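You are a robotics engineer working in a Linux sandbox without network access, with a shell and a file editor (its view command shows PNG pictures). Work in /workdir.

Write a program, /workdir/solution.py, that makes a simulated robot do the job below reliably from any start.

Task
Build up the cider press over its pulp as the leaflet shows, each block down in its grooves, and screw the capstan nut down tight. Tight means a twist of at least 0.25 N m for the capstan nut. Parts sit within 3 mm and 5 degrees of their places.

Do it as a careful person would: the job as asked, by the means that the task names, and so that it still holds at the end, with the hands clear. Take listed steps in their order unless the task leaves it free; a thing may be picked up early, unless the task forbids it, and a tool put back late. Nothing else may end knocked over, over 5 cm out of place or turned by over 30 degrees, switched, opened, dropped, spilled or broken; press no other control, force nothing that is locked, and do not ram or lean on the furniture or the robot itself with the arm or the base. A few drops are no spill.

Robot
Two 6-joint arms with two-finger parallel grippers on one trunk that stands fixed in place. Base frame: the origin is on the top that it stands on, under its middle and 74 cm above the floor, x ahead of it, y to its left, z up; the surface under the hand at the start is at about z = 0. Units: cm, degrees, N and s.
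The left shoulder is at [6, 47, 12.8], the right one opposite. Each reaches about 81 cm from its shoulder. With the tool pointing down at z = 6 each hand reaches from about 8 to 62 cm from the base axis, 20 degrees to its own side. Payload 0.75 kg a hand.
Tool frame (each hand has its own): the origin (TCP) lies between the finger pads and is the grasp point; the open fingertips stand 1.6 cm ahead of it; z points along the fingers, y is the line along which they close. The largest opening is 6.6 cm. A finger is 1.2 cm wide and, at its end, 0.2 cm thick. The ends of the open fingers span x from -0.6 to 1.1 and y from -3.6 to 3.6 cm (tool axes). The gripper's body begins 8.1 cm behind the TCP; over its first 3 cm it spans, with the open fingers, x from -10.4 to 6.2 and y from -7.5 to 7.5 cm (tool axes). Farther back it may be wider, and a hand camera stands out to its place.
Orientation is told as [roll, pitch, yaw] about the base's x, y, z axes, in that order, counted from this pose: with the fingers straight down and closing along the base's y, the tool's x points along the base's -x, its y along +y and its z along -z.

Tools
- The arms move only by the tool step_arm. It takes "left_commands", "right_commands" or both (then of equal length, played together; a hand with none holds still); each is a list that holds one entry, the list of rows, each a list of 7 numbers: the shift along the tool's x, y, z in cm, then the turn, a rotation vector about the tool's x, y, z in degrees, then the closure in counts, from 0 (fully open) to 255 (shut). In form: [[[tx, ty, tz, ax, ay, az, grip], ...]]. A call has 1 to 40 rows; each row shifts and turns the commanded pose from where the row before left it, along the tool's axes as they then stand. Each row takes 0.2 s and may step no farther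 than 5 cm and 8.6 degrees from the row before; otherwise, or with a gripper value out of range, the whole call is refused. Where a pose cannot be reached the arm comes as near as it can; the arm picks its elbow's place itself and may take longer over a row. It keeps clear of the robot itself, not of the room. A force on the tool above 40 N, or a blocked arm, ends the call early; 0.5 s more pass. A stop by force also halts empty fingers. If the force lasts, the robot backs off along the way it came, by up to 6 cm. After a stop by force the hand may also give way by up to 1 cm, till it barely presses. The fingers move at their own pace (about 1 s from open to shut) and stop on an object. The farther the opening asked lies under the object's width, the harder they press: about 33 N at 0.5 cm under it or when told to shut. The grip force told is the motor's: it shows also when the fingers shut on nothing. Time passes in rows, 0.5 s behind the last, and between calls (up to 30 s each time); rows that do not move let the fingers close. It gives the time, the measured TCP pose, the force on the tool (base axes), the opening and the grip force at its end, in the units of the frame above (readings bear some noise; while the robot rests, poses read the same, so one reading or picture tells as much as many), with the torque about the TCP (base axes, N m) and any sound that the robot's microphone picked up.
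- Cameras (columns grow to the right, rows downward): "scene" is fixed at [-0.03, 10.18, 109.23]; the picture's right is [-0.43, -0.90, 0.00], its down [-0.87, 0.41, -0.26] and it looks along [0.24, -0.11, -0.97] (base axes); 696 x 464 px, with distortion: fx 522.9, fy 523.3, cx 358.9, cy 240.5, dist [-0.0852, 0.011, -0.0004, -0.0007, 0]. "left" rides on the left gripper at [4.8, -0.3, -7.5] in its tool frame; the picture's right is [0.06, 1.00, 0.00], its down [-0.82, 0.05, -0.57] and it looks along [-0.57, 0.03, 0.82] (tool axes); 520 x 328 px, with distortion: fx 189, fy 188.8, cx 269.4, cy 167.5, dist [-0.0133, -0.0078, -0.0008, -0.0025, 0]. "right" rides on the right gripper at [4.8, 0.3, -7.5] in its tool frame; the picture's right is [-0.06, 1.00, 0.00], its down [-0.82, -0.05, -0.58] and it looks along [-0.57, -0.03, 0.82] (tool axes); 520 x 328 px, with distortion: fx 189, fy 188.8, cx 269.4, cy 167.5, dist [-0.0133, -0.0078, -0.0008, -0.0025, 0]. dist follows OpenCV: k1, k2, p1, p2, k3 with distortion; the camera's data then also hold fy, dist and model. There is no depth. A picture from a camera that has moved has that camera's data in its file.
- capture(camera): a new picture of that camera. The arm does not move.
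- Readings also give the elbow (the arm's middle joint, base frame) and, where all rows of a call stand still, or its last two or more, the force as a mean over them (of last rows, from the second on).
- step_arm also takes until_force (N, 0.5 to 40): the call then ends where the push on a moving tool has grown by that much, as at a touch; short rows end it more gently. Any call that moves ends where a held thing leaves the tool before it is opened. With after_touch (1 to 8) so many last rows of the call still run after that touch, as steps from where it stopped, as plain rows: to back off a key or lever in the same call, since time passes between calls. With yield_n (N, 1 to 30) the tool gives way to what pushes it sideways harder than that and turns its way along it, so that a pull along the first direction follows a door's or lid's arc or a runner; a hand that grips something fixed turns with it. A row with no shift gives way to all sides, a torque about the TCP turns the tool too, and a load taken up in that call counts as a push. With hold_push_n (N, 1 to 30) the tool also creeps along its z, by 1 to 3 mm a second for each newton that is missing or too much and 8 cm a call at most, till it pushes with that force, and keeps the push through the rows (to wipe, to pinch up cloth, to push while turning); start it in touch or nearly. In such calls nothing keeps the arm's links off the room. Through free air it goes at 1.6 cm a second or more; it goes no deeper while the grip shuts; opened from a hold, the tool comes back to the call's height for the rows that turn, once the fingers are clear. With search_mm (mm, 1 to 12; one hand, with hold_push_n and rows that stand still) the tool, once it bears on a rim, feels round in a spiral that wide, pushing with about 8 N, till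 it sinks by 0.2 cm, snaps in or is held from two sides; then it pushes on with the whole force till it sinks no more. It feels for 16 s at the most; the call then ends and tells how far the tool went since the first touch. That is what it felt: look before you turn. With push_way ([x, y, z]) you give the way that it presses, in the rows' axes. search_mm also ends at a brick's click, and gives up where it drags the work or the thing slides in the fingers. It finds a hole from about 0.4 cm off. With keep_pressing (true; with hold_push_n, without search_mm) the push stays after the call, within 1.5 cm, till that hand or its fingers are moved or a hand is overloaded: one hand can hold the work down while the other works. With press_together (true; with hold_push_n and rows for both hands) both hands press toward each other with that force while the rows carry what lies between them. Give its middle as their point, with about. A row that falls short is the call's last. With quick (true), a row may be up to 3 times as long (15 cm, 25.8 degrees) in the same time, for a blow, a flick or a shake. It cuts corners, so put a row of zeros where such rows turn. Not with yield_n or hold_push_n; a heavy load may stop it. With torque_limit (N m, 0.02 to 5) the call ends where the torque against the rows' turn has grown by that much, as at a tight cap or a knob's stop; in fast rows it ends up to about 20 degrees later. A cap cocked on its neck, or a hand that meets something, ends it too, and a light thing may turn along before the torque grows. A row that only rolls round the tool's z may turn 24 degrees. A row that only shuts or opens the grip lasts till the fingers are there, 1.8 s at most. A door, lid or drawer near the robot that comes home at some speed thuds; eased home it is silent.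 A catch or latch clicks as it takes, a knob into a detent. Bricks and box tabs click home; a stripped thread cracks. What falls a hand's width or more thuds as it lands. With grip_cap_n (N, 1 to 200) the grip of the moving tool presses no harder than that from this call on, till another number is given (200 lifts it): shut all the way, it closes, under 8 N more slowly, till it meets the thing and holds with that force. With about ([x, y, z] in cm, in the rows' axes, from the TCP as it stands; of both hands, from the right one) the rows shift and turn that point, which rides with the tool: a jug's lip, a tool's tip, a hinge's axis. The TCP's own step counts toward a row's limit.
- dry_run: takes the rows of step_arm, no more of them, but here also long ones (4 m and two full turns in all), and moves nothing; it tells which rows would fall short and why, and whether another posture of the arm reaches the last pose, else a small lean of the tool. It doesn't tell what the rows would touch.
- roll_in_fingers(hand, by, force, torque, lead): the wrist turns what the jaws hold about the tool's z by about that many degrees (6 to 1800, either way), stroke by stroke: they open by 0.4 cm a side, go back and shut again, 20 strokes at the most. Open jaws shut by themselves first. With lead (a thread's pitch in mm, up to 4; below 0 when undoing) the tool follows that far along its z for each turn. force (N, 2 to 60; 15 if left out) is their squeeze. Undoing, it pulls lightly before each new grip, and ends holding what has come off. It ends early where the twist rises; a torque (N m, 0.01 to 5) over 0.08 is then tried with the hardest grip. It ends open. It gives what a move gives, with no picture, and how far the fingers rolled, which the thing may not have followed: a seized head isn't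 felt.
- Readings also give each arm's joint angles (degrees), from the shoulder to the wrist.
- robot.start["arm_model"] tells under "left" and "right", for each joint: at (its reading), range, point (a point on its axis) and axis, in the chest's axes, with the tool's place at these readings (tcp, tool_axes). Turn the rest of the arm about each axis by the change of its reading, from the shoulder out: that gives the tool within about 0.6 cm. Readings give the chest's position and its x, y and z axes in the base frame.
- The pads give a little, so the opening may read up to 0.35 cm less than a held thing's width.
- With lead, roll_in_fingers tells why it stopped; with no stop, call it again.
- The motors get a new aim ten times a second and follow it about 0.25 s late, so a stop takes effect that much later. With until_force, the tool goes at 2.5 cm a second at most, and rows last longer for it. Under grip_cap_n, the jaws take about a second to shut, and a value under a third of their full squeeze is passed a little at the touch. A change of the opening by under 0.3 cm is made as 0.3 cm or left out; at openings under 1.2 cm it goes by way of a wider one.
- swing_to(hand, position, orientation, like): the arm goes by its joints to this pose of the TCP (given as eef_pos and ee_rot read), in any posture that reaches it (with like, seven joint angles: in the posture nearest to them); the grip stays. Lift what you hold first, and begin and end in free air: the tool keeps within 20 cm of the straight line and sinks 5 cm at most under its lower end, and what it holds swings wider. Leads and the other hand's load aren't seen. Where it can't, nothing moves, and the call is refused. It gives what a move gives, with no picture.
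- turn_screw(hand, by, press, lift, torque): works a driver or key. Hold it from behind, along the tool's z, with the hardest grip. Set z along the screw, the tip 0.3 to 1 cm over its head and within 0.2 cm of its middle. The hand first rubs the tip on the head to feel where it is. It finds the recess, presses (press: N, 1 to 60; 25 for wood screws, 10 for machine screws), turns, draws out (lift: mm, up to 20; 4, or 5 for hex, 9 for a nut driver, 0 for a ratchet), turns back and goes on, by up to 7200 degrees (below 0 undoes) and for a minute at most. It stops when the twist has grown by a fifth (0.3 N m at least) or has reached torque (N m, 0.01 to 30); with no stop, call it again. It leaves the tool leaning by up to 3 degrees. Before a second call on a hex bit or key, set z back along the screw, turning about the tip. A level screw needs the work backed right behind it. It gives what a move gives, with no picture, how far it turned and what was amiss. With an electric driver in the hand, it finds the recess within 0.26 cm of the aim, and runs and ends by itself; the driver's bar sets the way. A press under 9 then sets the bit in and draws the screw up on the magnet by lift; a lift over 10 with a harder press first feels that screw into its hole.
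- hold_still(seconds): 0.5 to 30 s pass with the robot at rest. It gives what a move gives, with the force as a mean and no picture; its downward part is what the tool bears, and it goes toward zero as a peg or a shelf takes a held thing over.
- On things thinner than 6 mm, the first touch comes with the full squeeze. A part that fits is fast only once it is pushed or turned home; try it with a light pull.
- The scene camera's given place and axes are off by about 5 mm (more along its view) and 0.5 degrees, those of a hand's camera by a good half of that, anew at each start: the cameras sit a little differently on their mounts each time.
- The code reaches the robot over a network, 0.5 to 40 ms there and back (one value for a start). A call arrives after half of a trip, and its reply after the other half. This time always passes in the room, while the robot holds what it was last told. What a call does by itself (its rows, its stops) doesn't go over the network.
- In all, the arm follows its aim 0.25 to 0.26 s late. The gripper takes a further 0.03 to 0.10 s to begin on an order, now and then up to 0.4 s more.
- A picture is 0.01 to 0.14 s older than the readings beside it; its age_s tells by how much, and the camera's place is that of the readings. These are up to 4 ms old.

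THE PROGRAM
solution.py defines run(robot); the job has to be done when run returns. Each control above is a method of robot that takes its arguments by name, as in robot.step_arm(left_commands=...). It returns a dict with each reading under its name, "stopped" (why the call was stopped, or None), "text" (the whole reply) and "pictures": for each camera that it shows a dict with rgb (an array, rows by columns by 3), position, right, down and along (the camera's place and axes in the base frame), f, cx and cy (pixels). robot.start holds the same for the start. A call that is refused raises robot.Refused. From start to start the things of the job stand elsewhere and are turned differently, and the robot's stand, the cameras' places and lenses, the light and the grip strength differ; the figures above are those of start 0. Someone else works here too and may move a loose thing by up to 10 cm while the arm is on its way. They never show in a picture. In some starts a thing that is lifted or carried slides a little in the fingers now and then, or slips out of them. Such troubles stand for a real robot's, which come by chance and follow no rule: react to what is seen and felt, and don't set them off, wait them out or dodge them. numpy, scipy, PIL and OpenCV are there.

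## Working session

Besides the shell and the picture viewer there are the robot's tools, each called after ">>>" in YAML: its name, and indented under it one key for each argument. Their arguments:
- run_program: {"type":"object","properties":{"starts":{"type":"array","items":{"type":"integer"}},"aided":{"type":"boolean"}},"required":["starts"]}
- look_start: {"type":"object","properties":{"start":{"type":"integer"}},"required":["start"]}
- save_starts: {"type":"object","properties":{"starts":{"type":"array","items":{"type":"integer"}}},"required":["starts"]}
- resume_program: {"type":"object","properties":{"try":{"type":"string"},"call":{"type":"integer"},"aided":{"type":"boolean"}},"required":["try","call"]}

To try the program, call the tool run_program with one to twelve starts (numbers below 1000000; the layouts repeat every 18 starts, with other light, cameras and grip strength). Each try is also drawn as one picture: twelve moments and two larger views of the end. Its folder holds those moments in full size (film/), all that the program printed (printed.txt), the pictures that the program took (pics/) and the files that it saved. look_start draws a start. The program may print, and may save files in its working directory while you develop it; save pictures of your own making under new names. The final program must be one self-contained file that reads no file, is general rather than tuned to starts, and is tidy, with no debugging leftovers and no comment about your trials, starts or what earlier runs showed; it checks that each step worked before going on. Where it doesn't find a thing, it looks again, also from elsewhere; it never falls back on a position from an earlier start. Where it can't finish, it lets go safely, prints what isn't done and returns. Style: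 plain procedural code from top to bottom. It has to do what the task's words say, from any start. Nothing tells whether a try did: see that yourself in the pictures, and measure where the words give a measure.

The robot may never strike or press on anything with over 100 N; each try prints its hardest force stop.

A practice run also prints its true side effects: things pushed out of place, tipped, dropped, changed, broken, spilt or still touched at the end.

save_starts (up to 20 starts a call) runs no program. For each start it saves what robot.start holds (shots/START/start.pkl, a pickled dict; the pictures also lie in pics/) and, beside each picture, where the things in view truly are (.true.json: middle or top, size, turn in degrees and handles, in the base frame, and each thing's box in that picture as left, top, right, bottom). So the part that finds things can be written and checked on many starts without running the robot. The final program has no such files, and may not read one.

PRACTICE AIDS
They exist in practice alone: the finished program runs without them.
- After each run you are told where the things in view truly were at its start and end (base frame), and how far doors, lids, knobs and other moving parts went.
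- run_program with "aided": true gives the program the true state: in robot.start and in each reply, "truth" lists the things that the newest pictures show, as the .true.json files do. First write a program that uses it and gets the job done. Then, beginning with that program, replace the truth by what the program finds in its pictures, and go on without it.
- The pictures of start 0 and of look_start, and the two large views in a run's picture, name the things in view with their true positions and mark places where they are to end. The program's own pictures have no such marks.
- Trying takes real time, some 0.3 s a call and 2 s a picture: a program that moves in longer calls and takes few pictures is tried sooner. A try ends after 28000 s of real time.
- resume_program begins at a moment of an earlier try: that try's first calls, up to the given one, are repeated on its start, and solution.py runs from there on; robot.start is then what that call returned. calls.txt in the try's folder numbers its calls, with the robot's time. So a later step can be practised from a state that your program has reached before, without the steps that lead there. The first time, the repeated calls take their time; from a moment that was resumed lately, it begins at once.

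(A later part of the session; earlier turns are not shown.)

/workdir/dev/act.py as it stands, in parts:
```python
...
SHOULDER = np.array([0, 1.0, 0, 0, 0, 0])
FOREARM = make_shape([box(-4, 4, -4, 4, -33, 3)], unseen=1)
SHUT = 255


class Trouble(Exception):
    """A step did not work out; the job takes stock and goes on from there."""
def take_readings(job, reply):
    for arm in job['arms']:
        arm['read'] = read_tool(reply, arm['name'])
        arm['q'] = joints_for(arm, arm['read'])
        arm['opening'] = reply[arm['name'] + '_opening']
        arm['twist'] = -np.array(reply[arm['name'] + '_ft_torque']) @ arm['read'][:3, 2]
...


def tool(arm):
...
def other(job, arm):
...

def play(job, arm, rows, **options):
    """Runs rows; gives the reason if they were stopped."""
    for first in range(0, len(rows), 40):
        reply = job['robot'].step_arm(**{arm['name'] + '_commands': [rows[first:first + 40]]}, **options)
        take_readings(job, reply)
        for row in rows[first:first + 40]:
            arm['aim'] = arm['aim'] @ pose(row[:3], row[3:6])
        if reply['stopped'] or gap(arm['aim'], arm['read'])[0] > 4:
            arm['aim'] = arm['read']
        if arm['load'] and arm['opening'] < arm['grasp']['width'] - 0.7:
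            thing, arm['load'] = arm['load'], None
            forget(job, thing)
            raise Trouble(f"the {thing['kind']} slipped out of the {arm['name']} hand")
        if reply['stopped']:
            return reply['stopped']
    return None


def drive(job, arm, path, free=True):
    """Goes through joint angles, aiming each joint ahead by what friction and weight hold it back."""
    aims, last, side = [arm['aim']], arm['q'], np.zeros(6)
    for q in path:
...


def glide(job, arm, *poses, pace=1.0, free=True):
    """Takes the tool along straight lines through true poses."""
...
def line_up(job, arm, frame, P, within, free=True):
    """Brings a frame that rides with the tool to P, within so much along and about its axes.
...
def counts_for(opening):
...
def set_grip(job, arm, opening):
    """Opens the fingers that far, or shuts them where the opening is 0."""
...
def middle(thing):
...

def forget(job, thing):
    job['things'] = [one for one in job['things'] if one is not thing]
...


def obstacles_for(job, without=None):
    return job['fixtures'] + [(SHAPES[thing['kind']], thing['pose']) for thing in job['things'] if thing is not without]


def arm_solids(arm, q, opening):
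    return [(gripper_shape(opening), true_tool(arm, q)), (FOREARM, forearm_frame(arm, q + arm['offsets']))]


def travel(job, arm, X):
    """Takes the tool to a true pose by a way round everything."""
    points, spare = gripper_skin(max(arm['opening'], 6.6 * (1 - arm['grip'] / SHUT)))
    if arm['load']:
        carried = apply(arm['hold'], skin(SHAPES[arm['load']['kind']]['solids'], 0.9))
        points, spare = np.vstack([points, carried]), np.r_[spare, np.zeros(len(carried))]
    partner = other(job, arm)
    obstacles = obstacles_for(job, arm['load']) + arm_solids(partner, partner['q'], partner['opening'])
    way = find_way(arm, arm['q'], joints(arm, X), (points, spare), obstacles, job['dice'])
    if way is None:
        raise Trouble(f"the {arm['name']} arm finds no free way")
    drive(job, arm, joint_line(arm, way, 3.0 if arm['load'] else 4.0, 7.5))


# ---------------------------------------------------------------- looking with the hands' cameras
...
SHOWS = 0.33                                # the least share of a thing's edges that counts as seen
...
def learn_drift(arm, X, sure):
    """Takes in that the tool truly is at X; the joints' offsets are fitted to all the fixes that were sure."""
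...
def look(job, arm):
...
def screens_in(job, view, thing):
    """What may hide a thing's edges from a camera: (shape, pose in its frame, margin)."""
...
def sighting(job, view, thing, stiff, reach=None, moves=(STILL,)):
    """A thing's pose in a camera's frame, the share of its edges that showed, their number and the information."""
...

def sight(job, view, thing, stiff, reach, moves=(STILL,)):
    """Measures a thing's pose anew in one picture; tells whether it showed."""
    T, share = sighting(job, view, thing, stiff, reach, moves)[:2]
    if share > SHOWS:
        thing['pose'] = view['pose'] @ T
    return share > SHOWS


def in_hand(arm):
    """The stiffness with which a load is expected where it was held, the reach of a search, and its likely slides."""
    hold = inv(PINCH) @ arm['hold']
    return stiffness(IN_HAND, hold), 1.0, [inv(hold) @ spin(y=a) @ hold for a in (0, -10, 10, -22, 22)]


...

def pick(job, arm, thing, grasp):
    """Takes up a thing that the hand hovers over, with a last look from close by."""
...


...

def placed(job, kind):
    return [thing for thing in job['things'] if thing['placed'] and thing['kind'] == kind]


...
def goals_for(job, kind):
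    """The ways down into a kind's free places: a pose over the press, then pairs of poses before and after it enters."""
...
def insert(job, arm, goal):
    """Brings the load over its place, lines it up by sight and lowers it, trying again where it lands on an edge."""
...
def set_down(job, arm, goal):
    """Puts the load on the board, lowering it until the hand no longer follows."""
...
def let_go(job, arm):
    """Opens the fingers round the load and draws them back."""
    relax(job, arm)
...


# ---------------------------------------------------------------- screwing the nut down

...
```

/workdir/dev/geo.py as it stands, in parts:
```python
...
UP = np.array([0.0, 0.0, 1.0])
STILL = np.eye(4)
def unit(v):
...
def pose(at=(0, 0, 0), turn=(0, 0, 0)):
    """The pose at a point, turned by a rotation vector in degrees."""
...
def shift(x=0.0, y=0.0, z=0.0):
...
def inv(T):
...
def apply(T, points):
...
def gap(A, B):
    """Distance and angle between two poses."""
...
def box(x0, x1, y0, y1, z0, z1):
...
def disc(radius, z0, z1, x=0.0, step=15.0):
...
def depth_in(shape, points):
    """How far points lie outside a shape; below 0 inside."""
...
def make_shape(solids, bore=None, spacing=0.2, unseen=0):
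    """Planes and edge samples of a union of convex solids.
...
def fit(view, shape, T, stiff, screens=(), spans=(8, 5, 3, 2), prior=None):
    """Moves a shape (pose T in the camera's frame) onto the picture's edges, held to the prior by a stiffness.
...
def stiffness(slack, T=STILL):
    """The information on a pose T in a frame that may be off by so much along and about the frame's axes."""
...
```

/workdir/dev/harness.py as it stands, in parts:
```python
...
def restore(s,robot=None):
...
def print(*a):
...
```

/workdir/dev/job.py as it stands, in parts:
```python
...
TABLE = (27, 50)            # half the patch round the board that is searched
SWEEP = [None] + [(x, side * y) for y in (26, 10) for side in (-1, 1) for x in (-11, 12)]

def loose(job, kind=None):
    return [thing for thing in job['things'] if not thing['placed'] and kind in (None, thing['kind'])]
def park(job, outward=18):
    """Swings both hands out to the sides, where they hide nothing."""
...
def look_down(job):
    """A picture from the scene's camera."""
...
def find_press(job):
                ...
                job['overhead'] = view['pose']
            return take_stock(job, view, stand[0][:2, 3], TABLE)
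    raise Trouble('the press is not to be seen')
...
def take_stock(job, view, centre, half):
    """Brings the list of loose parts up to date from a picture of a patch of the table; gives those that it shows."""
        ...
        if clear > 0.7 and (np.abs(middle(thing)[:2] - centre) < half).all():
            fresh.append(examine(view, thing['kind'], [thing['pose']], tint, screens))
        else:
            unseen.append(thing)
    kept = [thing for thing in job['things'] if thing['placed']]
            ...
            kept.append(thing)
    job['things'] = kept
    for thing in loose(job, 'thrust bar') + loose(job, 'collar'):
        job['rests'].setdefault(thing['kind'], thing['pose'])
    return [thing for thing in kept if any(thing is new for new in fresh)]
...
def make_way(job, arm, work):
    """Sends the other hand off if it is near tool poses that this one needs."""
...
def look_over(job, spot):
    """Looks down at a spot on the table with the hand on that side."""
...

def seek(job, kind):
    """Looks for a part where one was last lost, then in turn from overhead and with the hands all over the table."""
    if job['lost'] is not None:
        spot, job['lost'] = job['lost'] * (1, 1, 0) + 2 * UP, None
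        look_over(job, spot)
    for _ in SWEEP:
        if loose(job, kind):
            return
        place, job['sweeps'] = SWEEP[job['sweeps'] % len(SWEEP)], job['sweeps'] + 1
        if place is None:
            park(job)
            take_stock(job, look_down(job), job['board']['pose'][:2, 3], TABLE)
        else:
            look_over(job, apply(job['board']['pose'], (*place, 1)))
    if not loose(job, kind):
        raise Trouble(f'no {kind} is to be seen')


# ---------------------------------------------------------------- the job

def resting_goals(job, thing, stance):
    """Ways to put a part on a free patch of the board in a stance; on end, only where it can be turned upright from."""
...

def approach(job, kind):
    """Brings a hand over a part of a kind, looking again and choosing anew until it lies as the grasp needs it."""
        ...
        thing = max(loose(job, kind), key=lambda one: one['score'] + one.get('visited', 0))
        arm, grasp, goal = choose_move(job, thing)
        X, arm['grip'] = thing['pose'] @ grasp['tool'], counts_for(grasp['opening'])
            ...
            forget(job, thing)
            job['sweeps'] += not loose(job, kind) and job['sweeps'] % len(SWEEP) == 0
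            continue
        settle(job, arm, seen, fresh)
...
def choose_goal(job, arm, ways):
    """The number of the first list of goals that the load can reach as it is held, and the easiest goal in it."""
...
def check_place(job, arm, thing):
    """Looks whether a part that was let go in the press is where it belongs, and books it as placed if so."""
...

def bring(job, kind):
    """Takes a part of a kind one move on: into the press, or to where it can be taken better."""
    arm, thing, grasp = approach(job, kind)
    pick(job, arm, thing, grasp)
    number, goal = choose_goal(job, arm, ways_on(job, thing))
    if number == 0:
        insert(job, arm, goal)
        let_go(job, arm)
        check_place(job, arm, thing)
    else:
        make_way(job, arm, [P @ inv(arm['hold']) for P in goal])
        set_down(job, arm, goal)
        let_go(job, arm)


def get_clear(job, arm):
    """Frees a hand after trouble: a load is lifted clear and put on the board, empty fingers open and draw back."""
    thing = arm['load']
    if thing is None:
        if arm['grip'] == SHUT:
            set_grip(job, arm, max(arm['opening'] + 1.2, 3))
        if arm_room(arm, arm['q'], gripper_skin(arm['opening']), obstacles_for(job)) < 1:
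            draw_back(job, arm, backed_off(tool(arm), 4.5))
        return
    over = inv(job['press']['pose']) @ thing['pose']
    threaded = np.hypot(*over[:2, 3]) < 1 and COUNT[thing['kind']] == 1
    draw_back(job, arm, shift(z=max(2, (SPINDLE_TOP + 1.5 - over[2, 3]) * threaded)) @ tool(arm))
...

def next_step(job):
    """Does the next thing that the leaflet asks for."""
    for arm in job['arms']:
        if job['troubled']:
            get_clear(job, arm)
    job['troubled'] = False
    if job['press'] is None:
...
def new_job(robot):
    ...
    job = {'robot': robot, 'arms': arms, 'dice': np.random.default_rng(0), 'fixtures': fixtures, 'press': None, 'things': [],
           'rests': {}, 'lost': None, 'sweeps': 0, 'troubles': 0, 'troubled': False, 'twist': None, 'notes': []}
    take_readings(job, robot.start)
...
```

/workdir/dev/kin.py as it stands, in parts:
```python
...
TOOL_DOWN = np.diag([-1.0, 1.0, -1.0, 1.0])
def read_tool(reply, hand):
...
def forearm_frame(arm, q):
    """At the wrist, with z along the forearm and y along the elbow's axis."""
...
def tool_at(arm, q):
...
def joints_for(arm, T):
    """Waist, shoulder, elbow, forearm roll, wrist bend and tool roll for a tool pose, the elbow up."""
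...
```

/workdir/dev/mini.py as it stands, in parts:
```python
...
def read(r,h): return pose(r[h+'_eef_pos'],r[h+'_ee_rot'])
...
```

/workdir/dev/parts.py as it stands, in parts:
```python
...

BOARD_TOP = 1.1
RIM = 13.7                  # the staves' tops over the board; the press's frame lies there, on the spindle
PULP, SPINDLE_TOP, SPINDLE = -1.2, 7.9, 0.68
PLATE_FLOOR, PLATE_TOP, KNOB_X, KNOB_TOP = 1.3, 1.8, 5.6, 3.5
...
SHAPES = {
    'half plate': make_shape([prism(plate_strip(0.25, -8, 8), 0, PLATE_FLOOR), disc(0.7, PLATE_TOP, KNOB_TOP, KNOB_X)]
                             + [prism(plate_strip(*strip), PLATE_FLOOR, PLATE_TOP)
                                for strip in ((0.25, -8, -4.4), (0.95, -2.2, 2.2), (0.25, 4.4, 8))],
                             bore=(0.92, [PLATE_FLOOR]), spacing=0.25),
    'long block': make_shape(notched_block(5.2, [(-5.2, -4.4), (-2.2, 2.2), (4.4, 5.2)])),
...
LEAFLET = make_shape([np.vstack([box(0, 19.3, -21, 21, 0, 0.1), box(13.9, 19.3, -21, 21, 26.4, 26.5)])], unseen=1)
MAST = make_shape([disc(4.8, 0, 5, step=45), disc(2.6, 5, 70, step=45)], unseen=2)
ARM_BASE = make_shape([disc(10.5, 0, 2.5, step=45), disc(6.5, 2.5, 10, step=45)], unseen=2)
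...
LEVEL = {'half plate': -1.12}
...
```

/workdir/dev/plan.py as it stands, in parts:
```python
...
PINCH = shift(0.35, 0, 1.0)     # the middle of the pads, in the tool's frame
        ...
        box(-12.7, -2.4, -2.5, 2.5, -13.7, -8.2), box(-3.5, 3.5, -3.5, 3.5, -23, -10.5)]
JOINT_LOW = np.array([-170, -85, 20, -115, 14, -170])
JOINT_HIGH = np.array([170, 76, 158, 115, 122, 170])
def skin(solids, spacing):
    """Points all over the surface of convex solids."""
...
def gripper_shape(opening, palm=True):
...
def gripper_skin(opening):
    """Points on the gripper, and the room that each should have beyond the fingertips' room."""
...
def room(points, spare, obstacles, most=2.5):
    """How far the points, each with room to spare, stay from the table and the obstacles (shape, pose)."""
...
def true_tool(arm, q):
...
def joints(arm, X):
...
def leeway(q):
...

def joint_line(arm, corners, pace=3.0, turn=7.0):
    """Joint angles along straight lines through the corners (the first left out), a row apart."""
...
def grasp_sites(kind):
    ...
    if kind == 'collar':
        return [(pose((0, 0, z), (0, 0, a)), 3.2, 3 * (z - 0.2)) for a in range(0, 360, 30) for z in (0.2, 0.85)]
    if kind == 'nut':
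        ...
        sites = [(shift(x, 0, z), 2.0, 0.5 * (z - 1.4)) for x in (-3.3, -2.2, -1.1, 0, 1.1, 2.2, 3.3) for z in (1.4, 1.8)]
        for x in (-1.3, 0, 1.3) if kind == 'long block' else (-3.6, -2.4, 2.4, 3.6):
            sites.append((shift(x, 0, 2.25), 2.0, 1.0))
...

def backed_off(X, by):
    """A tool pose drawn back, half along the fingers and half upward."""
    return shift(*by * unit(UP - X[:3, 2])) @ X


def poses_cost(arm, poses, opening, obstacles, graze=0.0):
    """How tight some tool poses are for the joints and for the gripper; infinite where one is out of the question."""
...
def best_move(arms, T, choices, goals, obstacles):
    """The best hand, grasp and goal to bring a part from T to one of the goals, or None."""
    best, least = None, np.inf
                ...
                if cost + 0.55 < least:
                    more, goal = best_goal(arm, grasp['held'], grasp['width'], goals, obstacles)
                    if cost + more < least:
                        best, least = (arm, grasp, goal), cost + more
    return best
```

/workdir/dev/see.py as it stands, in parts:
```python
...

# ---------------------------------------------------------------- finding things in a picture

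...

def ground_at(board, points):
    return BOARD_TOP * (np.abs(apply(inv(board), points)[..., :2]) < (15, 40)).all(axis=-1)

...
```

```bash
cd /workdir/dev; cat rl.py sub.py build.py mkstate.py t32.py; export OPENBLAS_NUM_THREADS=1; python3 - <<'E'
import rl
for s in (38,39,42):
    L=rl.load('021:%d'%s)
    for e in L:
        ks=[k for k in e['reply'] if 'reach' in k]
        if ks: print(s,e['n'],e['stack'],ks,[e['reply'][k] for k in ks],e['reply']['stopped'])
print(list(L[5]['reply'].keys()))
E
```

```text
from data import *
from job import *
import act,job as jobmod,os
src=open('/workdir/dev/harness.py').read(); exec(src[:src.index('def bare')])
def rough_pose(t):
    k,W=rough(t); return k,(W[0] if W else None)
def load(run):
    d=sorted(glob.glob(f'/workdir/runs/{run}'.replace(':','_start')))[-1]; L=[]
    with open(d+'/log.pkl','rb') as f:
        try:
            while True: L.append(pickle.load(f))
        except Exception: pass
    files=sorted([p for p in glob.glob(d+'/pics/*.png') if not os.path.basename(p).startswith('000')],key=lambda p:int(os.path.basename(p).split('_')[0]))
    caps=[e for e in L if e['call']=='capture']
    for e,p in zip(caps[::-1],files[::-1]) if len(files)>len(caps) else zip(caps,files): e['file']=p
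    L[0]['dir']=d
    return L
def reply_of(e):
    r=dict(e['reply']); c=e['args']['camera']; assert e['file'].endswith(c+'.png')
    r['pictures']={c:dict(r['pictures'][c],rgb=cv2.imread(e['file'])[:,:,::-1].copy())}; return r
getjob=restore
def getview(e,job):
    cam=e['args']['camera']; v=make_view(reply_of(e)['pictures'][cam]); arm=None; v['camera']=cam
    if cam!='scene':
        arm=job['arms'][HANDS.index(cam)]; arm['mount']=inv(arm['read'])@v['read']@arm.get('skew',np.eye(4)); v['pose']=tool(arm)@arm['mount']
    else: v['pose']=job.get('overhead',v['read'])
    return v,arm
def draw(job,v,s=2,box_=None,gamma=0.8,press=True):
    h,w=v['rgb'].shape[:2]; b=box_ or (0,0,w,h); im=None
    im=overlay(v,SHAPES['press'],inv(v['pose'])@(job['press']['pose'] if press else shift(z=900)),screens_in(job,v,job['press']),s=s,box_=b,gamma=gamma,col=(0,255,255))
    for t in job['things']: im=overlay(v,SHAPES[t['kind']],inv(v['pose'])@t['pose'],screens_in(job,v,t),s=s,box_=b,im=im,col=(0,255,0))
    return im
def after(L,n):
    """the job as it stood after the pictures up to n were worked in"""
    return getjob(next(e for e in L[n+1:] if e['call']!='capture')['job'])
def show(L,ns,s=1.5,box_=None,cols=2,marks=True,gamma=.8):
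    ims=[]
    for n in ns:
        j=after(L,n); v,_=getview(L[n],j); h,w=v['rgb'].shape[:2]
        im=draw(j,v,s,box_,gamma) if marks else crop(v['rgb'].astype(np.uint8),*(box_ or (0,0,w,h)),s,gamma)
        cv2.putText(im,str(n),(4,18),0,0.6,(255,255,0),2); ims.append(im)
    montage(ims,cols)
def calls(L,a=0,b=9999):
    for e in L[1:]:
        if a<=e['n']<=b:
            r=e['reply']; x=''
            for t in e['said']: print('   ',t)
            if e['call']=='step_arm':
                h=[k for k in e['args'] if 'commands' in k][0].split('_')[0]
                x=f"{h[0]}{len(e['args'][h+'_commands'][0])} p{r[h+'_eef_pos']} F{np.round(r[h+'_contact_force']).astype(int)} op{r[h+'_opening']} {r['stopped'] or ''}"
            elif e['call']=='capture': x=e['args']['camera']
            print(e['n'],r.get('t',''),'/'.join([f for f in e['stack'] if f not in('next_step','bring','play','drive','call','<listcomp>')][:3]),x)
def story(L):
    """one line for each step"""
    out,last='',None
    for e in L[1:]:
        st=[f for f in e['stack'] if f not in('next_step','bring','<listcomp>')]; top=st[0] if st else ''
        for t in e['said']: out+=('\n'+t+'\n' if len(t)>20 else ' '+t)
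        if top!=last:
            if top=='approach' : out+='\n'
            j=e['job']; extra=''
            if top in('insert','set_down'): extra=''.join('(%s %s)'%(a['name'][0].upper(),j['things'][a['load']]['kind']) for a in j['arms'] if a['load'] is not None)
            if top not in('let_go','check_place'): out+=' %s%s@%d'%(top[:8],extra,e['n'])
            last=top
    print(out.replace('\n\n','\n'))
class Replay:
    def __init__(s,entries): s.e=list(entries)
    def capture(s,camera):
        e=s.e.pop(0); assert e['args']['camera']==camera; return reply_of(e)
if __name__=='__main__':
    for r in sys.argv[1:]:
        for d in sorted(glob.glob(f'/workdir/runs/{r}*')): print('==',os.path.basename(d)); story(load(os.path.basename(d)))
def truth(L,n,kind):
    return [(t['centre'],t.get('yaw'),t.get('tilt')) for t in tlist(L[n]['reply'].get('truth')) if rough(t)[0]==kind]
def track(L,a,b,kind):
    for e in L[a:b+1]:
        if e['call']=='capture' and L[e['n']+1]['call']!='capture':
            j=after(L,e['n']); print(e['n'],e['stack'][-4:-1],'true',truth(L,e['n'],kind) or truth(L,e['n']-1,kind),'est',[(middle(t).round(1).tolist(),round(heading(t['pose'][:3,0])),round(angle(t['pose'][:3,2],UP)),round(float(t['score']),2)) for t in j['things'] if t['kind']==kind and not t['placed']])
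def sub(f,*pairs):
    s=open(f).read()
    for a,b in pairs:
        assert s.count(a)==1,(f,a,s.count(a)); s=s.replace(a,b)
    open(f,'w').write(s)
def between(f,a,b):
    s=open(f).read(); i=s.index(a); return s[i:s.index(b,i)] if b else s[i:]
import sys,re
out=[]
for f in sys.argv[1:]:
    s=open(f'/workdir/dev/{f}.py').read()
    s=re.sub(r'^from (geo|kin|parts|see|plan|act|job) import \*\n','',s,flags=re.M)
    out.append(s.strip('\n')+'\n')
open('/workdir/solution.py','w').write('\n\n'.join(out))
# usage: mkstate.py run n  -> state.py holds the job as it was just before call n+1
from rl import *
import base64,zlib
L=load(sys.argv[1]); n=int(sys.argv[2]); s=L[n+1]['job']
open('state.py','w').write('STATE=%r\n'%base64.b64encode(zlib.compress(pickle.dumps(s))))
# offline kinematic run of the planner over the layouts
from data import *
from job import *
from t13 import world
def fake(n):
    s=pickle.load(open(f'/workdir/shots/{n}/start.pkl','rb'))
    class R: start=s
    job=new_job(R); arms,T=world(n); P=[(rough(t)[0],rough(t)[1],t) for t in T if rough(t)[1]]
    press=[p[1][0] for p in P if p[0]=='press'][0]; board=shift(z=-RIM)@press
    v=make_view(s['pictures']['scene']); lf=[pose([*t['centre'][:2],0],[0,0,t['yaw']+90])@shift(-9.65) for t in T if 'leaflet' in t['name']] or [{5:pose([55.5,5.8,0],[0,0,3.1]),8:pose([54.1,6.9,0])}[n]]
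    job['board'],job['press']=({'kind':k,'pose':X,'placed':True} for k,X in(('board',board),('press',press)))
    job['fixtures']=[(SHAPES['board'],board),(PRESS_HULL,press),(LEAFLET,lf[0])]+job['fixtures']
    job['things']=[dict(kind=k,pose=W[0],placed=False,score=.6,tilt=t['tilt']) for k,W,t in P if k in LEVEL]
    for t in job['things']:
        if t['kind'] in('thrust bar','collar'): job['rests'][t['kind']]=t['pose']
    return job
if __name__=='__main__':
  for n in map(int,sys.argv[1:]):
    job=fake(n); out=[]
    for kind in LEVEL:
        for th in loose(job,kind):
            for k in range(4):
                t0=time.time()
                try: arm,g,goal=choose_move(job,th)
                except Trouble as e: out.append('NONE(%s %s t%d)'%(kind,middle(th).round(),th['tilt'])); job['things'].append(th); goal=goals_for(job,kind)[0]; th['pose']=goal[-1]; th['placed']=True; break
                final=len(goal)>2; X=goal[-1]@g['tool']
                out.append('%s%s%s%d/%d%s:%ds'%(kind[0],arm['name'][0].upper(),'' if final else '*',angle(-(th['pose']@g['tool'])[:3,2],UP),angle(-X[:3,2],UP),'n'*(g['opening']<min(6.5,g['width']+2))+'G'*(g['graze']>0),time.time()-t0)); th['pose']=goal[-1]
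                if final: th['placed']=True; break
    print(n,len(job['things']),*out,flush=True)
42 319 ['next_step', 'bring', 'pick', 'line_up', 'glide', 'drive', 'play'] ['right hand out of reach, approached as far as the arm can'] ["row 3 (row 3: the arm would meet the robot's body; short by 0.6 cm and 0.0 degrees)"] None
['stopped', 'text', 'taken', 'truth', 'pictures']
```

View /workdir/start0/pics/000_scene.png

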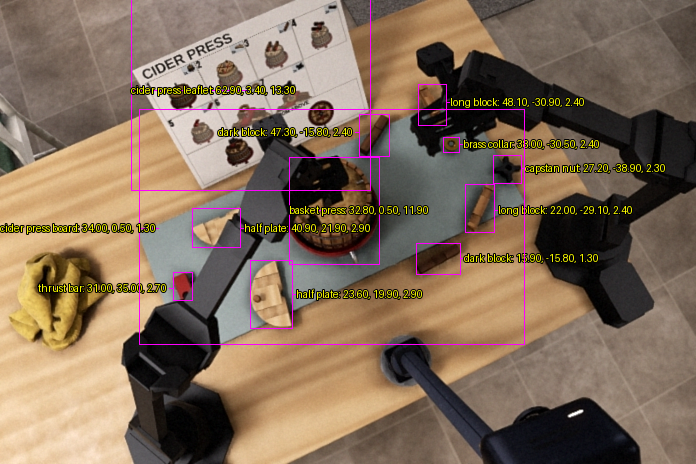

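```bash
cd /workdir/dev; export OPENBLAS_NUM_THREADS=1; python3 - <<'E'
from rl import *
L=load('021:42')
calls(L,312,330)
for n in (318,319,320,321):
    e=L[n]
    if e['call']=='step_arm':
        a=e['job']['arms'][1]; rows=e['args'].get('right_commands',[[]])[0]
        aim=a['aim']
        for r in rows: aim=aim@pose(r[:3],r[3:6])
        print(n,len(rows),'aim',aim[:3,3].round(1),'read',e['reply']['right_eef_pos'],gap(aim,read_tool(e['reply'],'right')), e['reply']['right_joint angles'] if 'right_joint angles' in e['reply'] else '')
print(list(L[319]['reply'].keys()))
j=restore(L[319]['job']); a=j['arms'][1]
print(tool(a).round(2)); print(arm_room(a,joints_for(a,read_tool(L[319]['reply'],'right')),gripper_skin(4.6),[(MAST,STILL)]))
story(L)
E
```

```text
312  approach/seek/look_over left
313 691.4 approach/seek/look_over r12 p[20.75, -9.95, 23.61] F[ 6 13  5] op6.6 
314  approach/seek/look_over right
315 698.6 approach/travel r13 p[11.88, -3.93, 8.85] F[ -1 -15  -1] op6.6 
316  approach/look_about/look right
317 702.2 pick/line_up/glide r8 p[12.05, -4.94, 3.92] F[1 3 5] op6.6 
318  pick/look right
319 703.8 pick/line_up/glide r5 p[12.07, -5.24, 2.82] F[0 3 4] op6.6 
320 704.7 pick/line_up r2 p[12.07, -5.26, 2.8] F[0 3 4] op6.6 
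    !! Trying again, since the right hand is held back.
321 706.4 get_clear/draw_back/glide r6 p[11.74, -3.93, 8.11] F[ 0  0 -6] op6.6 
322 714.1 approach/travel r27 p[12.58, -8.69, 9.0] F[ 2 11 -1] op6.6 
323  approach/look_about/look right
324 717.8 pick/line_up/glide r8 p[11.97, -7.81, 4.14] F[1 2 6] op6.6 
325 718.7 pick/line_up r2 p[11.93, -7.83, 4.0] F[-1 -4  4] op6.6 
326  pick/look right
327 720.7 pick/line_up/glide r5 p[11.81, -7.32, 1.51] F[1 2 5] op6.6 
328 721.6 pick/line_up r2 p[11.83, -7.49, 1.44] F[ 0  0 -4] op6.6 
329 722.6 pick/line_up r2 p[11.9, -7.37, 1.49] F[ 2  2 -3] op6.6 
330 723.5 pick/line_up r2 p[11.91, -7.36, 1.5] F[ 2  5 -3] op6.6 
319 5 aim [12.2 -6.2  1.1] read [12.07, -5.24, 2.82] (np.float64(1.9234130367996587), np.float64(1.5227492373035263)) [87.1, 42.2, 0.0, 70.4, -11.5, 98.8, -16.0]
320 2 aim [12.2 -6.2  1. ] read [12.07, -5.26, 2.8] (np.float64(2.0161936964183664), np.float64(3.4153525740502726)) [87.1, 42.2, 0.0, 70.4, -11.6, 98.8, -16.0]
321 6 aim [11.8 -4.1  7.7] read [11.74, -3.93, 8.11] (np.float64(0.48550798576235143), np.float64(1.5761946928293735)) [87.5, 39.8, 0.0, 63.4, -11.5, 106.1, -17.2]
['stopped', 'text', 't', 'left_eef_pos', 'left_ee_rot', 'left_contact_force', 'left_ft_torque', 'left_opening', 'left_grasp_force', 'left_joint angles', 'left_elbow', 'right_eef_pos', 'right_ee_rot', 'right_contact_force', 'right_ft_torque', 'right_opening', 'right_grasp_force', 'right_joint angles', 'right_elbow', 'right hand out of reach, approached as far as the arm can', "right joints allow a turn about the tool's z of", 'chest position', 'chest axes', 'truth', 'pictures']
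[[ 0.22 -0.97  0.11 12.86]
 [-0.82 -0.24 -0.52 -5.36]
 [ 0.53  0.02 -0.85  5.1 ]
 [ 0.    0.    0.    1.  ]]
0.21362739750120585
 find_pre@1 take_pos@4
 approach@8 pick@10 insert(L half plate)@16 0.08/-0.03 -> 0.05/-0.01
 approach@35 pick@37 insert(L half plate)@43 0.03/0.10 -> 0.03/-0.03
 approach@67 pick@69
!! Trying again, since the long block slipped out of the right hand.
 get_clea@74
 approach@75 pick@77 insert(R long block)@83 0.13/0.16 0.08/-0.01 -> 0.10/-0.05
 approach@106 pick@110 insert(R long block)@116 0.06/0.05 -> 0.08/-0.04
 approach@131 pick@133 insert(R dark block)@139 0.05/0.11 -> 0.07/0.12
 approach@163 pick@168 insert(R dark block)@174 0.09/0.24 0.05/0.05 -> 0.01/0.01
 approach@201 pick@203 insert(L thrust bar)@209 0.05/0.75 0.25/0.67 0.23/0.67 0.22/0.77 0.12/0.20 0.04/0.15 -> 0.08/0.12
 approach@255 pick@261
!! Trying again, since the collar slipped out of the right hand.
 get_clea@266
 approach@267 pick@271 insert(R collar)@277 0.06/0.05 -> 0.06/0.05
 approach@294 pick@296 insert(R nut)@303
!! Trying again, since the nut slipped out of the right hand.
 get_clea@306
 approach@307 pick@317
!! Trying again, since the right hand is held back.
 get_clea@321
 approach@322 pick@324 insert(R nut)@339 0.79/0.09
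!! Trying again, since the right arm cannot reach there.
 get_clea@368
!! Trying again, since the nut cannot be put anywhere as it is held.
!! Trying again, since the right hand is held back.
!! Trying again, since the right hand is held back.
 approach@396 pick@416
!! Trying again, since the right hand is held back.
 get_clea@428
 approach@429 pick@431
!! Trying again, since the right hand is held back.
 get_clea@443
 approach@444 pick@450
!! Trying again, since the right hand is held back.
 leave@462
!! Not done: a nut is not in its place, the nut is not tight.
 @465
```

```bash
cd /workdir/dev; export OPENBLAS_NUM_THREADS=1; cp act.py old/act3.py; cp job.py old/job3.py; cp plan.py old/plan3.py; cp see.py old/see3.py
cat > f1.py <<'E'
# margin between the true and the flipped pose of a load in regard_load pictures
from rl import *
for run in sys.argv[1:]:
  for d in sorted(glob.glob(f'/workdir/runs/{run}*')):
    L=load(os.path.basename(d)); out=[]
    for e in L:
        if e['call']=='capture' and 'regard_load' in e['stack'] and L[e['n']+1]['call']!='capture':
            j=after(L,e['n']); v,arm=getview(e,j); th=arm['load']
            if th is None or th['kind'] in('thrust bar','collar'): continue
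            sc=screens_in(j,v,th); s=SHAPES[th['kind']]; r=[]
            for T in rolled_over(th['kind'],th['pose']):
                f=fit(v,s,inv(v['pose'])@T,stiffness([.2]*3+[2]*3),sc,(5,3,2))
                r.append(support(v,s,f[0],sc)[0])
            out.append('%d%s%s:%.0f/%.0f'%(e['n'],th['kind'][0],'s'*(arm['grasp']['width']==2.6),*r))
    print(os.path.basename(d),*out)
E
python3 f1.py 020 021
```

```text
020_start0 15h:38/-7 38h:45/-14 66l:39/23 90l:37/27 92l:36/25 106l:46/18 133d:31/15 155d:33/14 245n:51/12
020_start1 15h:19/-4 41h:40/-16 72l:35/21 98l:34/28 146d:31/13 174d:30/11 266n:52/17
020_start13 15h:77/-31 42h:49/-10 69l:40/25 101l:35/27 106l:37/23 120l:37/23 142d:36/16 169d:33/25
020_start4 15h:25/-9 41h:50/-16 65l:46/24 93l:41/32 119d:35/12 162d:26/23 255n:47/22
021_start38 16h:71/-18 43h:31/-16 68l:41/21 96l:36/29 98l:39/26 112l:39/26 141d:30/12 209d:35/16
021_start39 15h:72/-24 43h:50/-10 84l:34/21 126ls:34/9 128ls:35/10 143ls:33/18 145ls:30/23
021_start41 15h:20/-9 42h:40/-19 73l:39/22 100l:41/29 133d:36/11 157ds:38/24 159ds:40/27 177ds:31/10 179ds:23/12 193d:28/26 311n:45/22
021_start42 15h:25/-9 42h:43/-14 82l:34/20 115l:33/25 138d:31/14 173d:33/16 302n:40/10 338n:28/38 371n:26/32 376n:28/30 381n:31/22
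021_start43 16h:68/-18 39h:53/-16 69l:45/26 109l:51/27 140d:37/17 185d:33/24 278n:59/13
021_start45 15h:38/-10 38h:43/-19 65l:44/27 94ls:46/14 96ls:55/29 111l:36/30 152d:34/15 199ds:21/17 201ds:22/19 215d:28/27 336n:50/15
```

```bash
cd /workdir/dev; export OPENBLAS_NUM_THREADS=1; python3 - <<'E'
from sub import *
sub('parts.py',("MAST = make_shape([disc(4.8, 0, 5, step=45), disc(2.6, 5, 70, step=45)], unseen=2)",
 "MAST = make_shape([disc(5.5, 0, 5, step=45), disc(4, 5, 70, step=45)], unseen=2)"))
sub('plan.py',
("for a in range(0, 360, 30) for z in (0.2, 0.85)]","for a in range(0, 360, 30) for z in (0.2, 0.62)]"),
("for x in (-1.3, 0, 1.3) if kind == 'long block' else (-3.6, -2.4, 2.4, 3.6):","for x in (-4.7, -1.3, 0, 1.3, 4.7) if kind == 'long block' else (-3.8, -2.4, 2.4, 3.8):"),
(between('plan.py','def backed_off','def poses_cost'),'''def backed_off(X, by):
    """A tool pose drawn back, half along the fingers and half upward, but never sideways against a finger."""
    return X @ shift(*by * unit(X[2, :3] * (1, 0, 1) - UP))


'''))
s=open('plan.py').read()
s+='''

def arm_solids(arm, q, opening):
    return [(gripper_shape(opening), true_tool(arm, q)), (FOREARM, forearm_frame(arm, q + arm['offsets']))]


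def taker_grasps(taker, kind, G, width, goals, obstacles):
    """The grasps with which one hand can take a part from the other, whose tool is at G, and bring it to a goal."""
    giver, choices = [(gripper_shape(width + 1), G)], []
    for grasp in grasps(kind, goals[0][-1], 0.0, [0]):
        points, spare = gripper_skin(grasp['opening'])
        least = room(apply(shift(z=99) @ grasp['tool'], points), 2 * spare, [(giver[0][0], shift(z=99) @ G)], 3)
        if least > 0.8:
            choices.append(dict(grasp, cost=grasp['cost'] + 3 / least))
    for grasp in sorted(choices, key=lambda grasp: grasp['cost']):
        if best_goal(taker, grasp['held'], grasp['width'], goals, obstacles)[1]:
            yield grasp
'''
E
cat > t40.py <<'E'
from t32 import *
job=fake(3)
for th in loose(job): print(th['kind'],middle(th).round(1),th['pose'][2,:3].round(2))
t0=time.time()
for k in range(100): gripper_skin(4.6)
print('skin',(time.time()-t0)*10,'ms',len(gripper_skin(4.6)[0]))
t0=time.time()
for k in range(100): gripper_shape(4.6)
print('shape',(time.time()-t0)*10,'ms')
for kind in LEVEL:
    t0=time.time(); g=list(grasps(kind,STILL,0,[0])); print(kind,len(g),time.time()-t0)
arm=job['arms'][0]; X=shift(20,10,20)@TOOL_DOWN
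t0=time.time()
for k in range(100): joints(arm,X)
print('joints',(time.time()-t0)*10,'ms')
t0=time.time()
for k in range(100): poses_cost(arm,[X,X],4.6,obstacles_for(job))
print('poses_cost',(time.time()-t0)*10,'ms')
E
python3 t40.py
```

```text
half plate [20.1 20.7  2.9] [0. 0. 1.]
half plate [41.7 19.7  2.9] [0. 0. 1.]
long block [16.   1.3  1. ] [0. 1. 0.]
long block [ 44.4 -26.2   2.4] [0. 0. 1.]
dark block [ 26.5 -22.    2.4] [0. 0. 1.]
dark block [47.3 -7.7  2.4] [0. 0. 1.]
thrust bar [31.  35.   2.7] [0. 0. 1.]
collar [ 38.  -30.5   2.4] [0. 0. 1.]
nut [ 23.8 -33.3   2.3] [0. 0. 1.]
skin 0.05744457244873047 ms 969
shape 2.452859878540039 ms
half plate 720 0.40412425994873047
long block 1100 1.409914255142212
dark block 1056 1.2460894584655762
thrust bar 360 0.21294784545898438
collar 720 0.39980578422546387
nut 120 0.13721489906311035
joints 0.7410717010498047 ms
poses_cost 12.088382244110107 ms
```

```bash
cd /workdir/dev; export OPENBLAS_NUM_THREADS=1; python3 - <<'E'
from sub import *
# ---- plan.py
sub('plan.py',
("def joint_line(","""def arm_solids(arm, q, opening):
    return [(gripper_shape(opening), true_tool(arm, q)), (FOREARM, forearm_frame(arm, q + arm['offsets']))]


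def joint_line("""),
("JOINT_LOW =","FOREARM = make_shape([box(-4, 4, -4, 4, -33, 3)], unseen=1)\nJOINT_LOW ="),
("    \"\"\"The best hand, grasp and goal to bring a part from T to one of the goals, or None.\"\"\"","    \"\"\"The best hand and grasp to bring a part from T to one of the goals, or None.\"\"\""),
("""                    more, goal = best_goal(arm, grasp['held'], grasp['width'], goals, obstacles)
                    if cost + more < least:
                        best, least = (arm, grasp, goal), cost + more
""","""                    cost += best_goal(arm, grasp['held'], grasp['width'], goals, obstacles)[0]
                    if cost < least:
                        best, least = (arm, grasp), cost
"""))
s=open('plan.py').read()
s+='''

def meeting_pose(arms, tools, obstacles, rng):
    """The easiest of many poses drawn at random for a part in whose frame two hands are at the tools' poses."""
    drawn = []
    for at in rng.uniform((14, -24, 10), (44, 24, 22), (250, 3)):
        ways = np.array([unit((at - arm['shoulder']) * (1, 1, 0)) - 0.7 * UP for arm in arms])
        U, _, V = np.linalg.svd(ways.T @ [G[:3, 2] for G in tools] + rng.normal(0, 0.35, (3, 3)))
        M = shift(*at)
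        M[:3, :3] = U * (1, 1, np.linalg.det(U @ V)) @ V
        if room(at[None], np.array([5.5]), obstacles) > 2:
            drawn.append((min(leeway(joints(arm, M @ G)) for arm, G in zip(arms, tools)), M))
    choices = [(sum(poses_cost(arm, [backed_off(M @ G, 7), M @ G], 6.6, obstacles, -1.5) for arm, G in zip(arms, tools))
                + 0.05 * M[2, 3], M) for least, M in sorted(drawn, key=lambda one: -one[0])[:12] if least > 8]
    return min(choices, key=lambda choice: choice[0], default=(np.inf, None))


def best_meeting(arms, kind, G, width, goals, obstacles, rng):
    """How the second hand can take a part from the first, whose tool is at G, to bring it to one of the goals.

    Gives its grasp and the part's pose at their meeting, or None.
    """
    giver, choices = gripper_shape(width + 1), []
    for grasp in grasps(kind, goals[0][-1], 0.0, [0]):
        points, spare = gripper_skin(grasp['opening'])
        least = (depth_in(giver, apply(inv(G) @ grasp['tool'], points)) - 2 * spare).min()
        if least > 0.7:
            choices.append((grasp['cost'] + 4 / min(least, 3) + rng.uniform(0, 0.2), grasp))
    for _, grasp in sorted(choices, key=lambda choice: choice[0])[:12]:
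        if best_goal(arms[1], grasp['held'], grasp['width'], goals, obstacles)[0] < 3.5:
            cost, M = meeting_pose(arms, [G, grasp['tool']], obstacles, rng)
            if cost < np.inf:
                return grasp, M
    return None


def best_passing(arms, thing, choices, goals, obstacles, rng):
    """A hand and a grasp, well out toward one end, from which the other hand can take a part on, or None."""
    T, tried = thing['pose'], 0
    for grasp in sorted(choices, key=lambda grasp: grasp['cost'] - 0.5 * min(8, abs(apply(grasp['held'], -8 * UP)[0]))):
        for pair in sorted((arms, arms[::-1]), key=lambda pair: -pair[0]['shoulder'][1] * T[1, 3]):
            if tried < 8 and taking_cost(pair[0], T, grasp, obstacles) < 2.5 + 2 * grasp['graze']:
                if best_meeting(pair, thing['kind'], grasp['held'], grasp['width'], goals, obstacles, rng):
                    return pair[0], grasp
                tried += 1
    return None
'''
open('plan.py','w').write(s)

# ---- act.py
sub('act.py',
("FOREARM = make_shape([box(-4, 4, -4, 4, -33, 3)], unseen=1)\n",""),
("SHUT = 255\n","SHUT = 255\nSPOTS = np.array([(x, y, 2.0) for x in range(-3, 64, 3) for y in range(-54, 55, 3)])    # where a lost part may lie\n"),
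(between('act.py','def arm_solids','def travel'),''),
(between('act.py','def play','def drive'),'''def play(job, arm, rows, **options):
    """Runs rows; gives the reason if they were stopped or fell short."""
    for first in range(0, len(rows), 40):
        reply = job['robot'].step_arm(**{arm['name'] + '_commands': [rows[first:first + 40]]}, **options)
        take_readings(job, reply)
        stopped = reply['stopped'] or next((why for key, why in reply.items() if 'out of reach' in key), None)
        for row in rows[first:first + 40]:
            arm['aim'] = arm['aim'] @ pose(row[:3], row[3:6])
        if stopped or gap(arm['aim'], arm['read'])[0] > 4:
            arm['aim'] = arm['read'] if reply['stopped'] else tool_at(arm, arm['q'] + arm['sag'])
        for one in job['arms']:
            if one['load'] and one['opening'] < one['grasp']['width'] - 0.7:
                thing, one['load'] = one['load'], None
                forget(job, thing)
                raise Trouble(f"the {thing['kind']} slipped out of the {one['name']} hand")
        if stopped:
            return stopped
    return None


'''),
(between('act.py','def forget','def obstacles_for'),'''def round_about(spot, spread):
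    """Weights for SPOTS that fall off from a spot."""
    return np.exp(-0.5 * np.sum((SPOTS - spot)[:, :2] ** 2, axis=1) / spread ** 2)


def forget(job, thing):
    """Strikes a part off the list; it is likeliest to be found again near where it was."""
    job['things'] = [one for one in job['things'] if one is not thing]
    job['odds'] = np.maximum(job['odds'], 0.5 * round_about(middle(thing), 25)) + 5 * round_about(middle(thing), 6)


'''),
(between('act.py','def sight(','def in_hand'),'''def sight(job, view, thing, stiff, reach, moves=(STILL,)):
    """Measures a thing's pose anew in one picture, and with it the pose of another hand that holds it."""
    T, share = sighting(job, view, thing, stiff, reach, moves)[:2]
    if share > SHOWS:
        thing['pose'] = view['pose'] @ T
        for arm in job['arms']:
            if arm['load'] is thing and arm['name'] != view['camera']:
                learn_drift(arm, thing['pose'] @ inv(arm['hold']), False)
    return share > SHOWS


'''),
(between('act.py','def pick(','def placed('),'''def take(job, arm, thing, grasp):
    """Shuts the fingers on a thing that the hand hovers over, after a last look from close by."""
    within, partner = np.array([0.15, 0.15, 0.18, 1.5, 2, 1.5]), other(job, arm)
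    line_up(job, arm, PINCH, backed_off(thing['pose'] @ grasp['tool'], 2.5) @ PINCH, 2.2 * within)
    if not sight(job, look(job, arm), thing, stiffness([0.3] * 3 + [2] * 3), 0.8):
        if partner['load'] is None:
            forget(job, thing)
        raise Trouble(f"the {thing['kind']} is not where it was")
    line_up(job, arm, PINCH, thing['pose'] @ grasp['tool'] @ PINCH, within)
    set_grip(job, arm, 0)
    if abs(arm['opening'] - grasp['width'] + 0.15) > 0.4:
        raise Trouble(f"the fingers shut to {arm['opening']} cm on the {thing['kind']}")
    site = inv(tool(arm)) @ thing['pose'] @ grasp['site']
    square = np.degrees(np.cross(site[:3, 1], (0, np.sign(site[1, 1]), 0)))
    arm['hold'] = pose(site[:3, 3] * (1, 0, 1), square) @ shift(*-site[:3, 3]) @ site @ inv(grasp['site'])
    arm['load'], arm['grasp'], thing['placed'], partner['load'] = thing, grasp, False, None


def regard_load(job, arm):
    """Measures how the load sits in the fingers, and which way up it is."""
    thing, view = arm['load'], look(job, arm)
    if sight(job, view, thing, *in_hand(arm)):
        shape, screens = SHAPES[thing['kind']], screens_in(job, view, thing)
        ways = [fit(view, shape, inv(view['pose']) @ T, stiffness([0.2] * 3 + [2] * 3), screens, (5, 3, 2))[0]
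                for T in rolled_over(thing['kind'], thing['pose'])]
        if support(view, shape, ways[-1], screens)[0] > support(view, shape, ways[0], screens)[0] + 3:
            thing['pose'] = view['pose'] @ ways[-1]
        arm['hold'] = inv(tool(arm)) @ thing['pose']


'''),
('''    """Opens the fingers round the load and draws them back."""''','''    """Opens the fingers round what they hold and draws them back."""'''),
('''# ---------------------------------------------------------------- screwing''','''def pass_over(job, giver, grasp, M):
    """Holds the load out at M, where the other hand finds it and takes it over."""
    taker, thing = other(job, giver), giver['load']
    travel(job, giver, M @ inv(giver['hold']))
    sight(job, look(job, giver), thing, *in_hand(giver))
    taker['grip'] = counts_for(grasp['opening'])
    travel(job, taker, backed_off(thing['pose'] @ grasp['tool'], 7))
    if not sight(job, look(job, taker), thing, stiffness([1] * 3 + [3] * 3), 3):
        raise Trouble(f"the {taker['name']} hand does not see the {thing['kind']} in the other")
    take(job, taker, thing, grasp)
    let_go(job, giver)
    regard_load(job, taker)


# ---------------------------------------------------------------- screwing'''),
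("""    \"\"\"Measures a thing's pose anew in one picture, and with it the pose of another hand that holds it.\"\"\"""",
 """    \"\"\"Measures a thing's pose anew in one picture, and the hand that holds it by that; tells whether it showed.\"\"\""""),
("""            if arm['load'] is thing and arm['name'] != view['camera']:
                learn_drift""","""            if arm['load'] is thing and arm['name'] == view['camera']:
                arm['hold'] = inv(tool(arm)) @ thing['pose']
            elif arm['load'] is thing:
                learn_drift"""),
("""            thing['pose'] = view['pose'] @ ways[-1]
        arm['hold'] = inv(tool(arm)) @ thing['pose']
""","""            thing['pose'], arm['hold'] = view['pose'] @ ways[-1], arm['mount'] @ ways[-1]
"""))

# ---- job.py
sub('job.py',
(between('job.py','TABLE = ','def loose'),'''TABLE = (30, 0), (33, 55)   # the middle and half the size of the patch that is searched from overhead


'''),
("return take_stock(job, view, stand[0][:2, 3], TABLE)","return take_stock(job, view, *TABLE)"),
("""            fresh.append(examine(view, thing['kind'], [thing['pose']], tint, screens))
""","""            fresh.append(examine(view, thing['kind'], [thing['pose']], tint, screens))
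            fresh[-1]['score'] += 0.05
"""),
("""    job['things'] = kept
""","""    job['things'] = kept
    job['odds'] = job['odds'] * (1 - 0.75 * in_sight(view, SPOTS, screens)[1] * (np.abs(SPOTS[:, :2] - centre) < half).all(axis=1))
"""),
(between('job.py','def seek(','# ------'),'''def seek(job, kind):
    """Looks for a part with the hands, each time where it is likeliest to lie, and now and then from overhead."""
    bare = np.min([depth_in(shape, apply(inv(T), SPOTS)) for shape, T in job['fixtures']], axis=0) > 0.5
    for _ in range(12):
        job['looks'] += 1
        if job['looks'] % 5 == 2:
            park(job, 18 if job['looks'] % 2 == 0 else 60)
            take_stock(job, look_down(job), *TABLE)
        else:
            spot = max(SPOTS[bare], key=lambda spot: (job['odds'] * bare) @ round_about(spot, 6))
            job['odds'] = job['odds'] * (1 - 0.6 * round_about(spot, 6))
            look_over(job, spot)
        if loose(job, kind):
            return
    raise Trouble(f'no {kind} is to be seen')


'''),
(between('job.py','def resting_goals','def approach'),'''def resting_goals(job, thing, roll):
    """Ways to put a part on a free patch of the board, rolled so far about its length."""
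    kind, board = thing['kind'], job['board']['pose']
    obstacles = obstacles_for(job, thing)[1:] + [(SHAPES[one], shift(z=-1) @ T) for one, T in job['rests'].items()]
    spots = [apply(board, (x, y, 0)) for x in range(-9, 10, 3) for y in range(-33, 34, 3)]
    costs = [0.1 * abs(spot[1] - 20 * np.sign(middle(thing)[1])) + job['dice'].uniform()
             - room(spot[None] + UP, np.array([-9.0]), obstacles, 10) for spot in spots]
    body = skin(SHAPES[kind]['solids'], 1.5)
    poses = [pose(spots[k], (0, 0, a)) @ lying(kind, roll) for k in np.argsort(costs)[:6] for a in range(0, 360, 30)]
    return [[shift(z=3) @ P, P] for P in poses if room(apply(P, body), np.full(len(body), -1.0), obstacles) > 2.0]


def ways_on(job, thing):
    """The lists of goals for a part, the best first: its place in the press, a rest upright, any other rest."""
    yield goals_for(job, thing['kind'])
    for roll in (0, 90, -90, 180):
        yield resting_goals(job, thing, roll)


def choose_move(job, thing):
    """The hand and grasp for a part; the more went wrong with it, the more the grasp is left to chance."""
    kind, obstacles = thing['kind'], obstacles_for(job, thing)
    for licence in ((0.0, [0]), (0.5, [0]), (0.7, [-16, 16])):
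        choices = [dict(grasp, cost=grasp['cost'] + job['dice'].uniform(0, min(job['troubles'], 3)))
                   for grasp in grasps(kind, thing['pose'], *licence)]
        for number, goals in enumerate(ways_on(job, thing)):
            move = (number == 2 and best_passing(job['arms'], thing, choices, goals_for(job, kind), obstacles, job['dice'])
                    or best_move(job['arms'], thing['pose'], choices, goals, obstacles))
            if move:
                return move
    forget(job, thing)
    raise Trouble(f"no hand can take the {kind} as it lies")


def settle(job, arm, thing, fresh):
    """Shifts the hand's height and all that it has just seen, so that a part rests on the board, the table or its stand."""
    points, stand = apply(thing['pose'], SHAPES[thing['kind']]['points']), job['rests'].get(thing['kind'])
    rises = [(ground_at(job['board']['pose'], points, 0.7) - points[:, 2]).max()]
    if stand is not None and np.linalg.norm((stand - thing['pose'])[:2, 3]) < 2.5:
        rises = [rises[0] + STAND]
    if abs(rises[0]) < 1.5:
        arm['drift'] = shift(z=rises[0]) @ arm['drift']
        for one in fresh:
            one['pose'] = shift(z=rises[0]) @ one['pose']


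'''),
("arm, grasp, goal = choose_move(job, thing)","arm, grasp = choose_move(job, thing)"),
("""            job['sweeps'] += not loose(job, kind) and job['sweeps'] % len(SWEEP) == 0
""",""),
(between('job.py','def bring','def get_clear'),'''def bring(job, kind):
    """Takes a part of a kind into the press, by way of the other hand if need be, or to where it can be taken better."""
    arm, thing, grasp = approach(job, kind)
    take(job, arm, thing, grasp)
    job['looks'] = 0
    glide(job, arm, shift(z=1.5) @ tool(arm), shift(z=4) @ tool(arm))
    regard_load(job, arm)
    number, goal = choose_goal(job, arm, ways_on(job, thing))
    meeting = number > 1 and best_meeting([arm, other(job, arm)], kind, inv(arm['hold']), grasp['width'],
                                          goals_for(job, kind), obstacles_for(job, thing), job['dice'])
    if meeting:
        make_way(job, arm, [meeting[1] @ inv(arm['hold'])])
        pass_over(job, arm, *meeting)
        arm = other(job, arm)
        number, goal = choose_goal(job, arm, ways_on(job, thing))
    if number == 0:
        insert(job, arm, goal)
        let_go(job, arm)
        check_place(job, arm, thing)
    else:
        make_way(job, arm, [P @ inv(arm['hold']) for P in goal])
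        set_down(job, arm, goal)
        let_go(job, arm)


'''),
("""    for arm in job['arms']:
        if job['troubled']:
            get_clear(job, arm)
""","""    if job['troubled']:
        free_hands(job)
"""),
("""            for arm in job['arms']:
                get_clear(job, arm)
            return park""","""            free_hands(job)
            return park"""),
("def next_step(job):","""def free_hands(job):
    for arm in sorted(job['arms'], key=lambda one: one['load'] is not None):
        get_clear(job, arm)


def next_step(job):"""),
("'lost': None, 'sweeps': 0,","'odds': round_about((30, 0, 0), 30), 'looks': 0,"))
sub('see.py',("""def ground_at(board, points):
    return BOARD_TOP * (np.abs(apply(inv(board), points)[..., :2]) < (15, 40)).all(axis=-1)""",
"""def ground_at(board, points, margin=0.0):
    return BOARD_TOP * (np.abs(apply(inv(board), points)[..., :2]) + margin < (15, 40)).all(axis=-1)"""))
sub('parts.py',("BOARD_TOP = 1.1\n","BOARD_TOP = 1.1\nSTAND = 1.0                 # the height of the stands under the bar and the collar\n"))
E
grep -n "rests" job.py
```

```text
79:        job['rests'].setdefault(thing['kind'], thing['pose'])
140:    obstacles = obstacles_for(job, thing)[1:] + [(SHAPES[one], shift(z=-1) @ T) for one, T in job['rests'].items()]
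172:    """Shifts the hand's height and all that it has just seen, so that a part rests on the board, the table or its stand."""
173:    points, stand = apply(thing['pose'], SHAPES[thing['kind']]['points']), job['rests'].get(thing['kind'])
306:           'rests': {}, 'odds': round_about((30, 0, 0), 30), 'looks': 0, 'troubles': 0, 'troubled': False, 'twist': None, 'notes': []}
```

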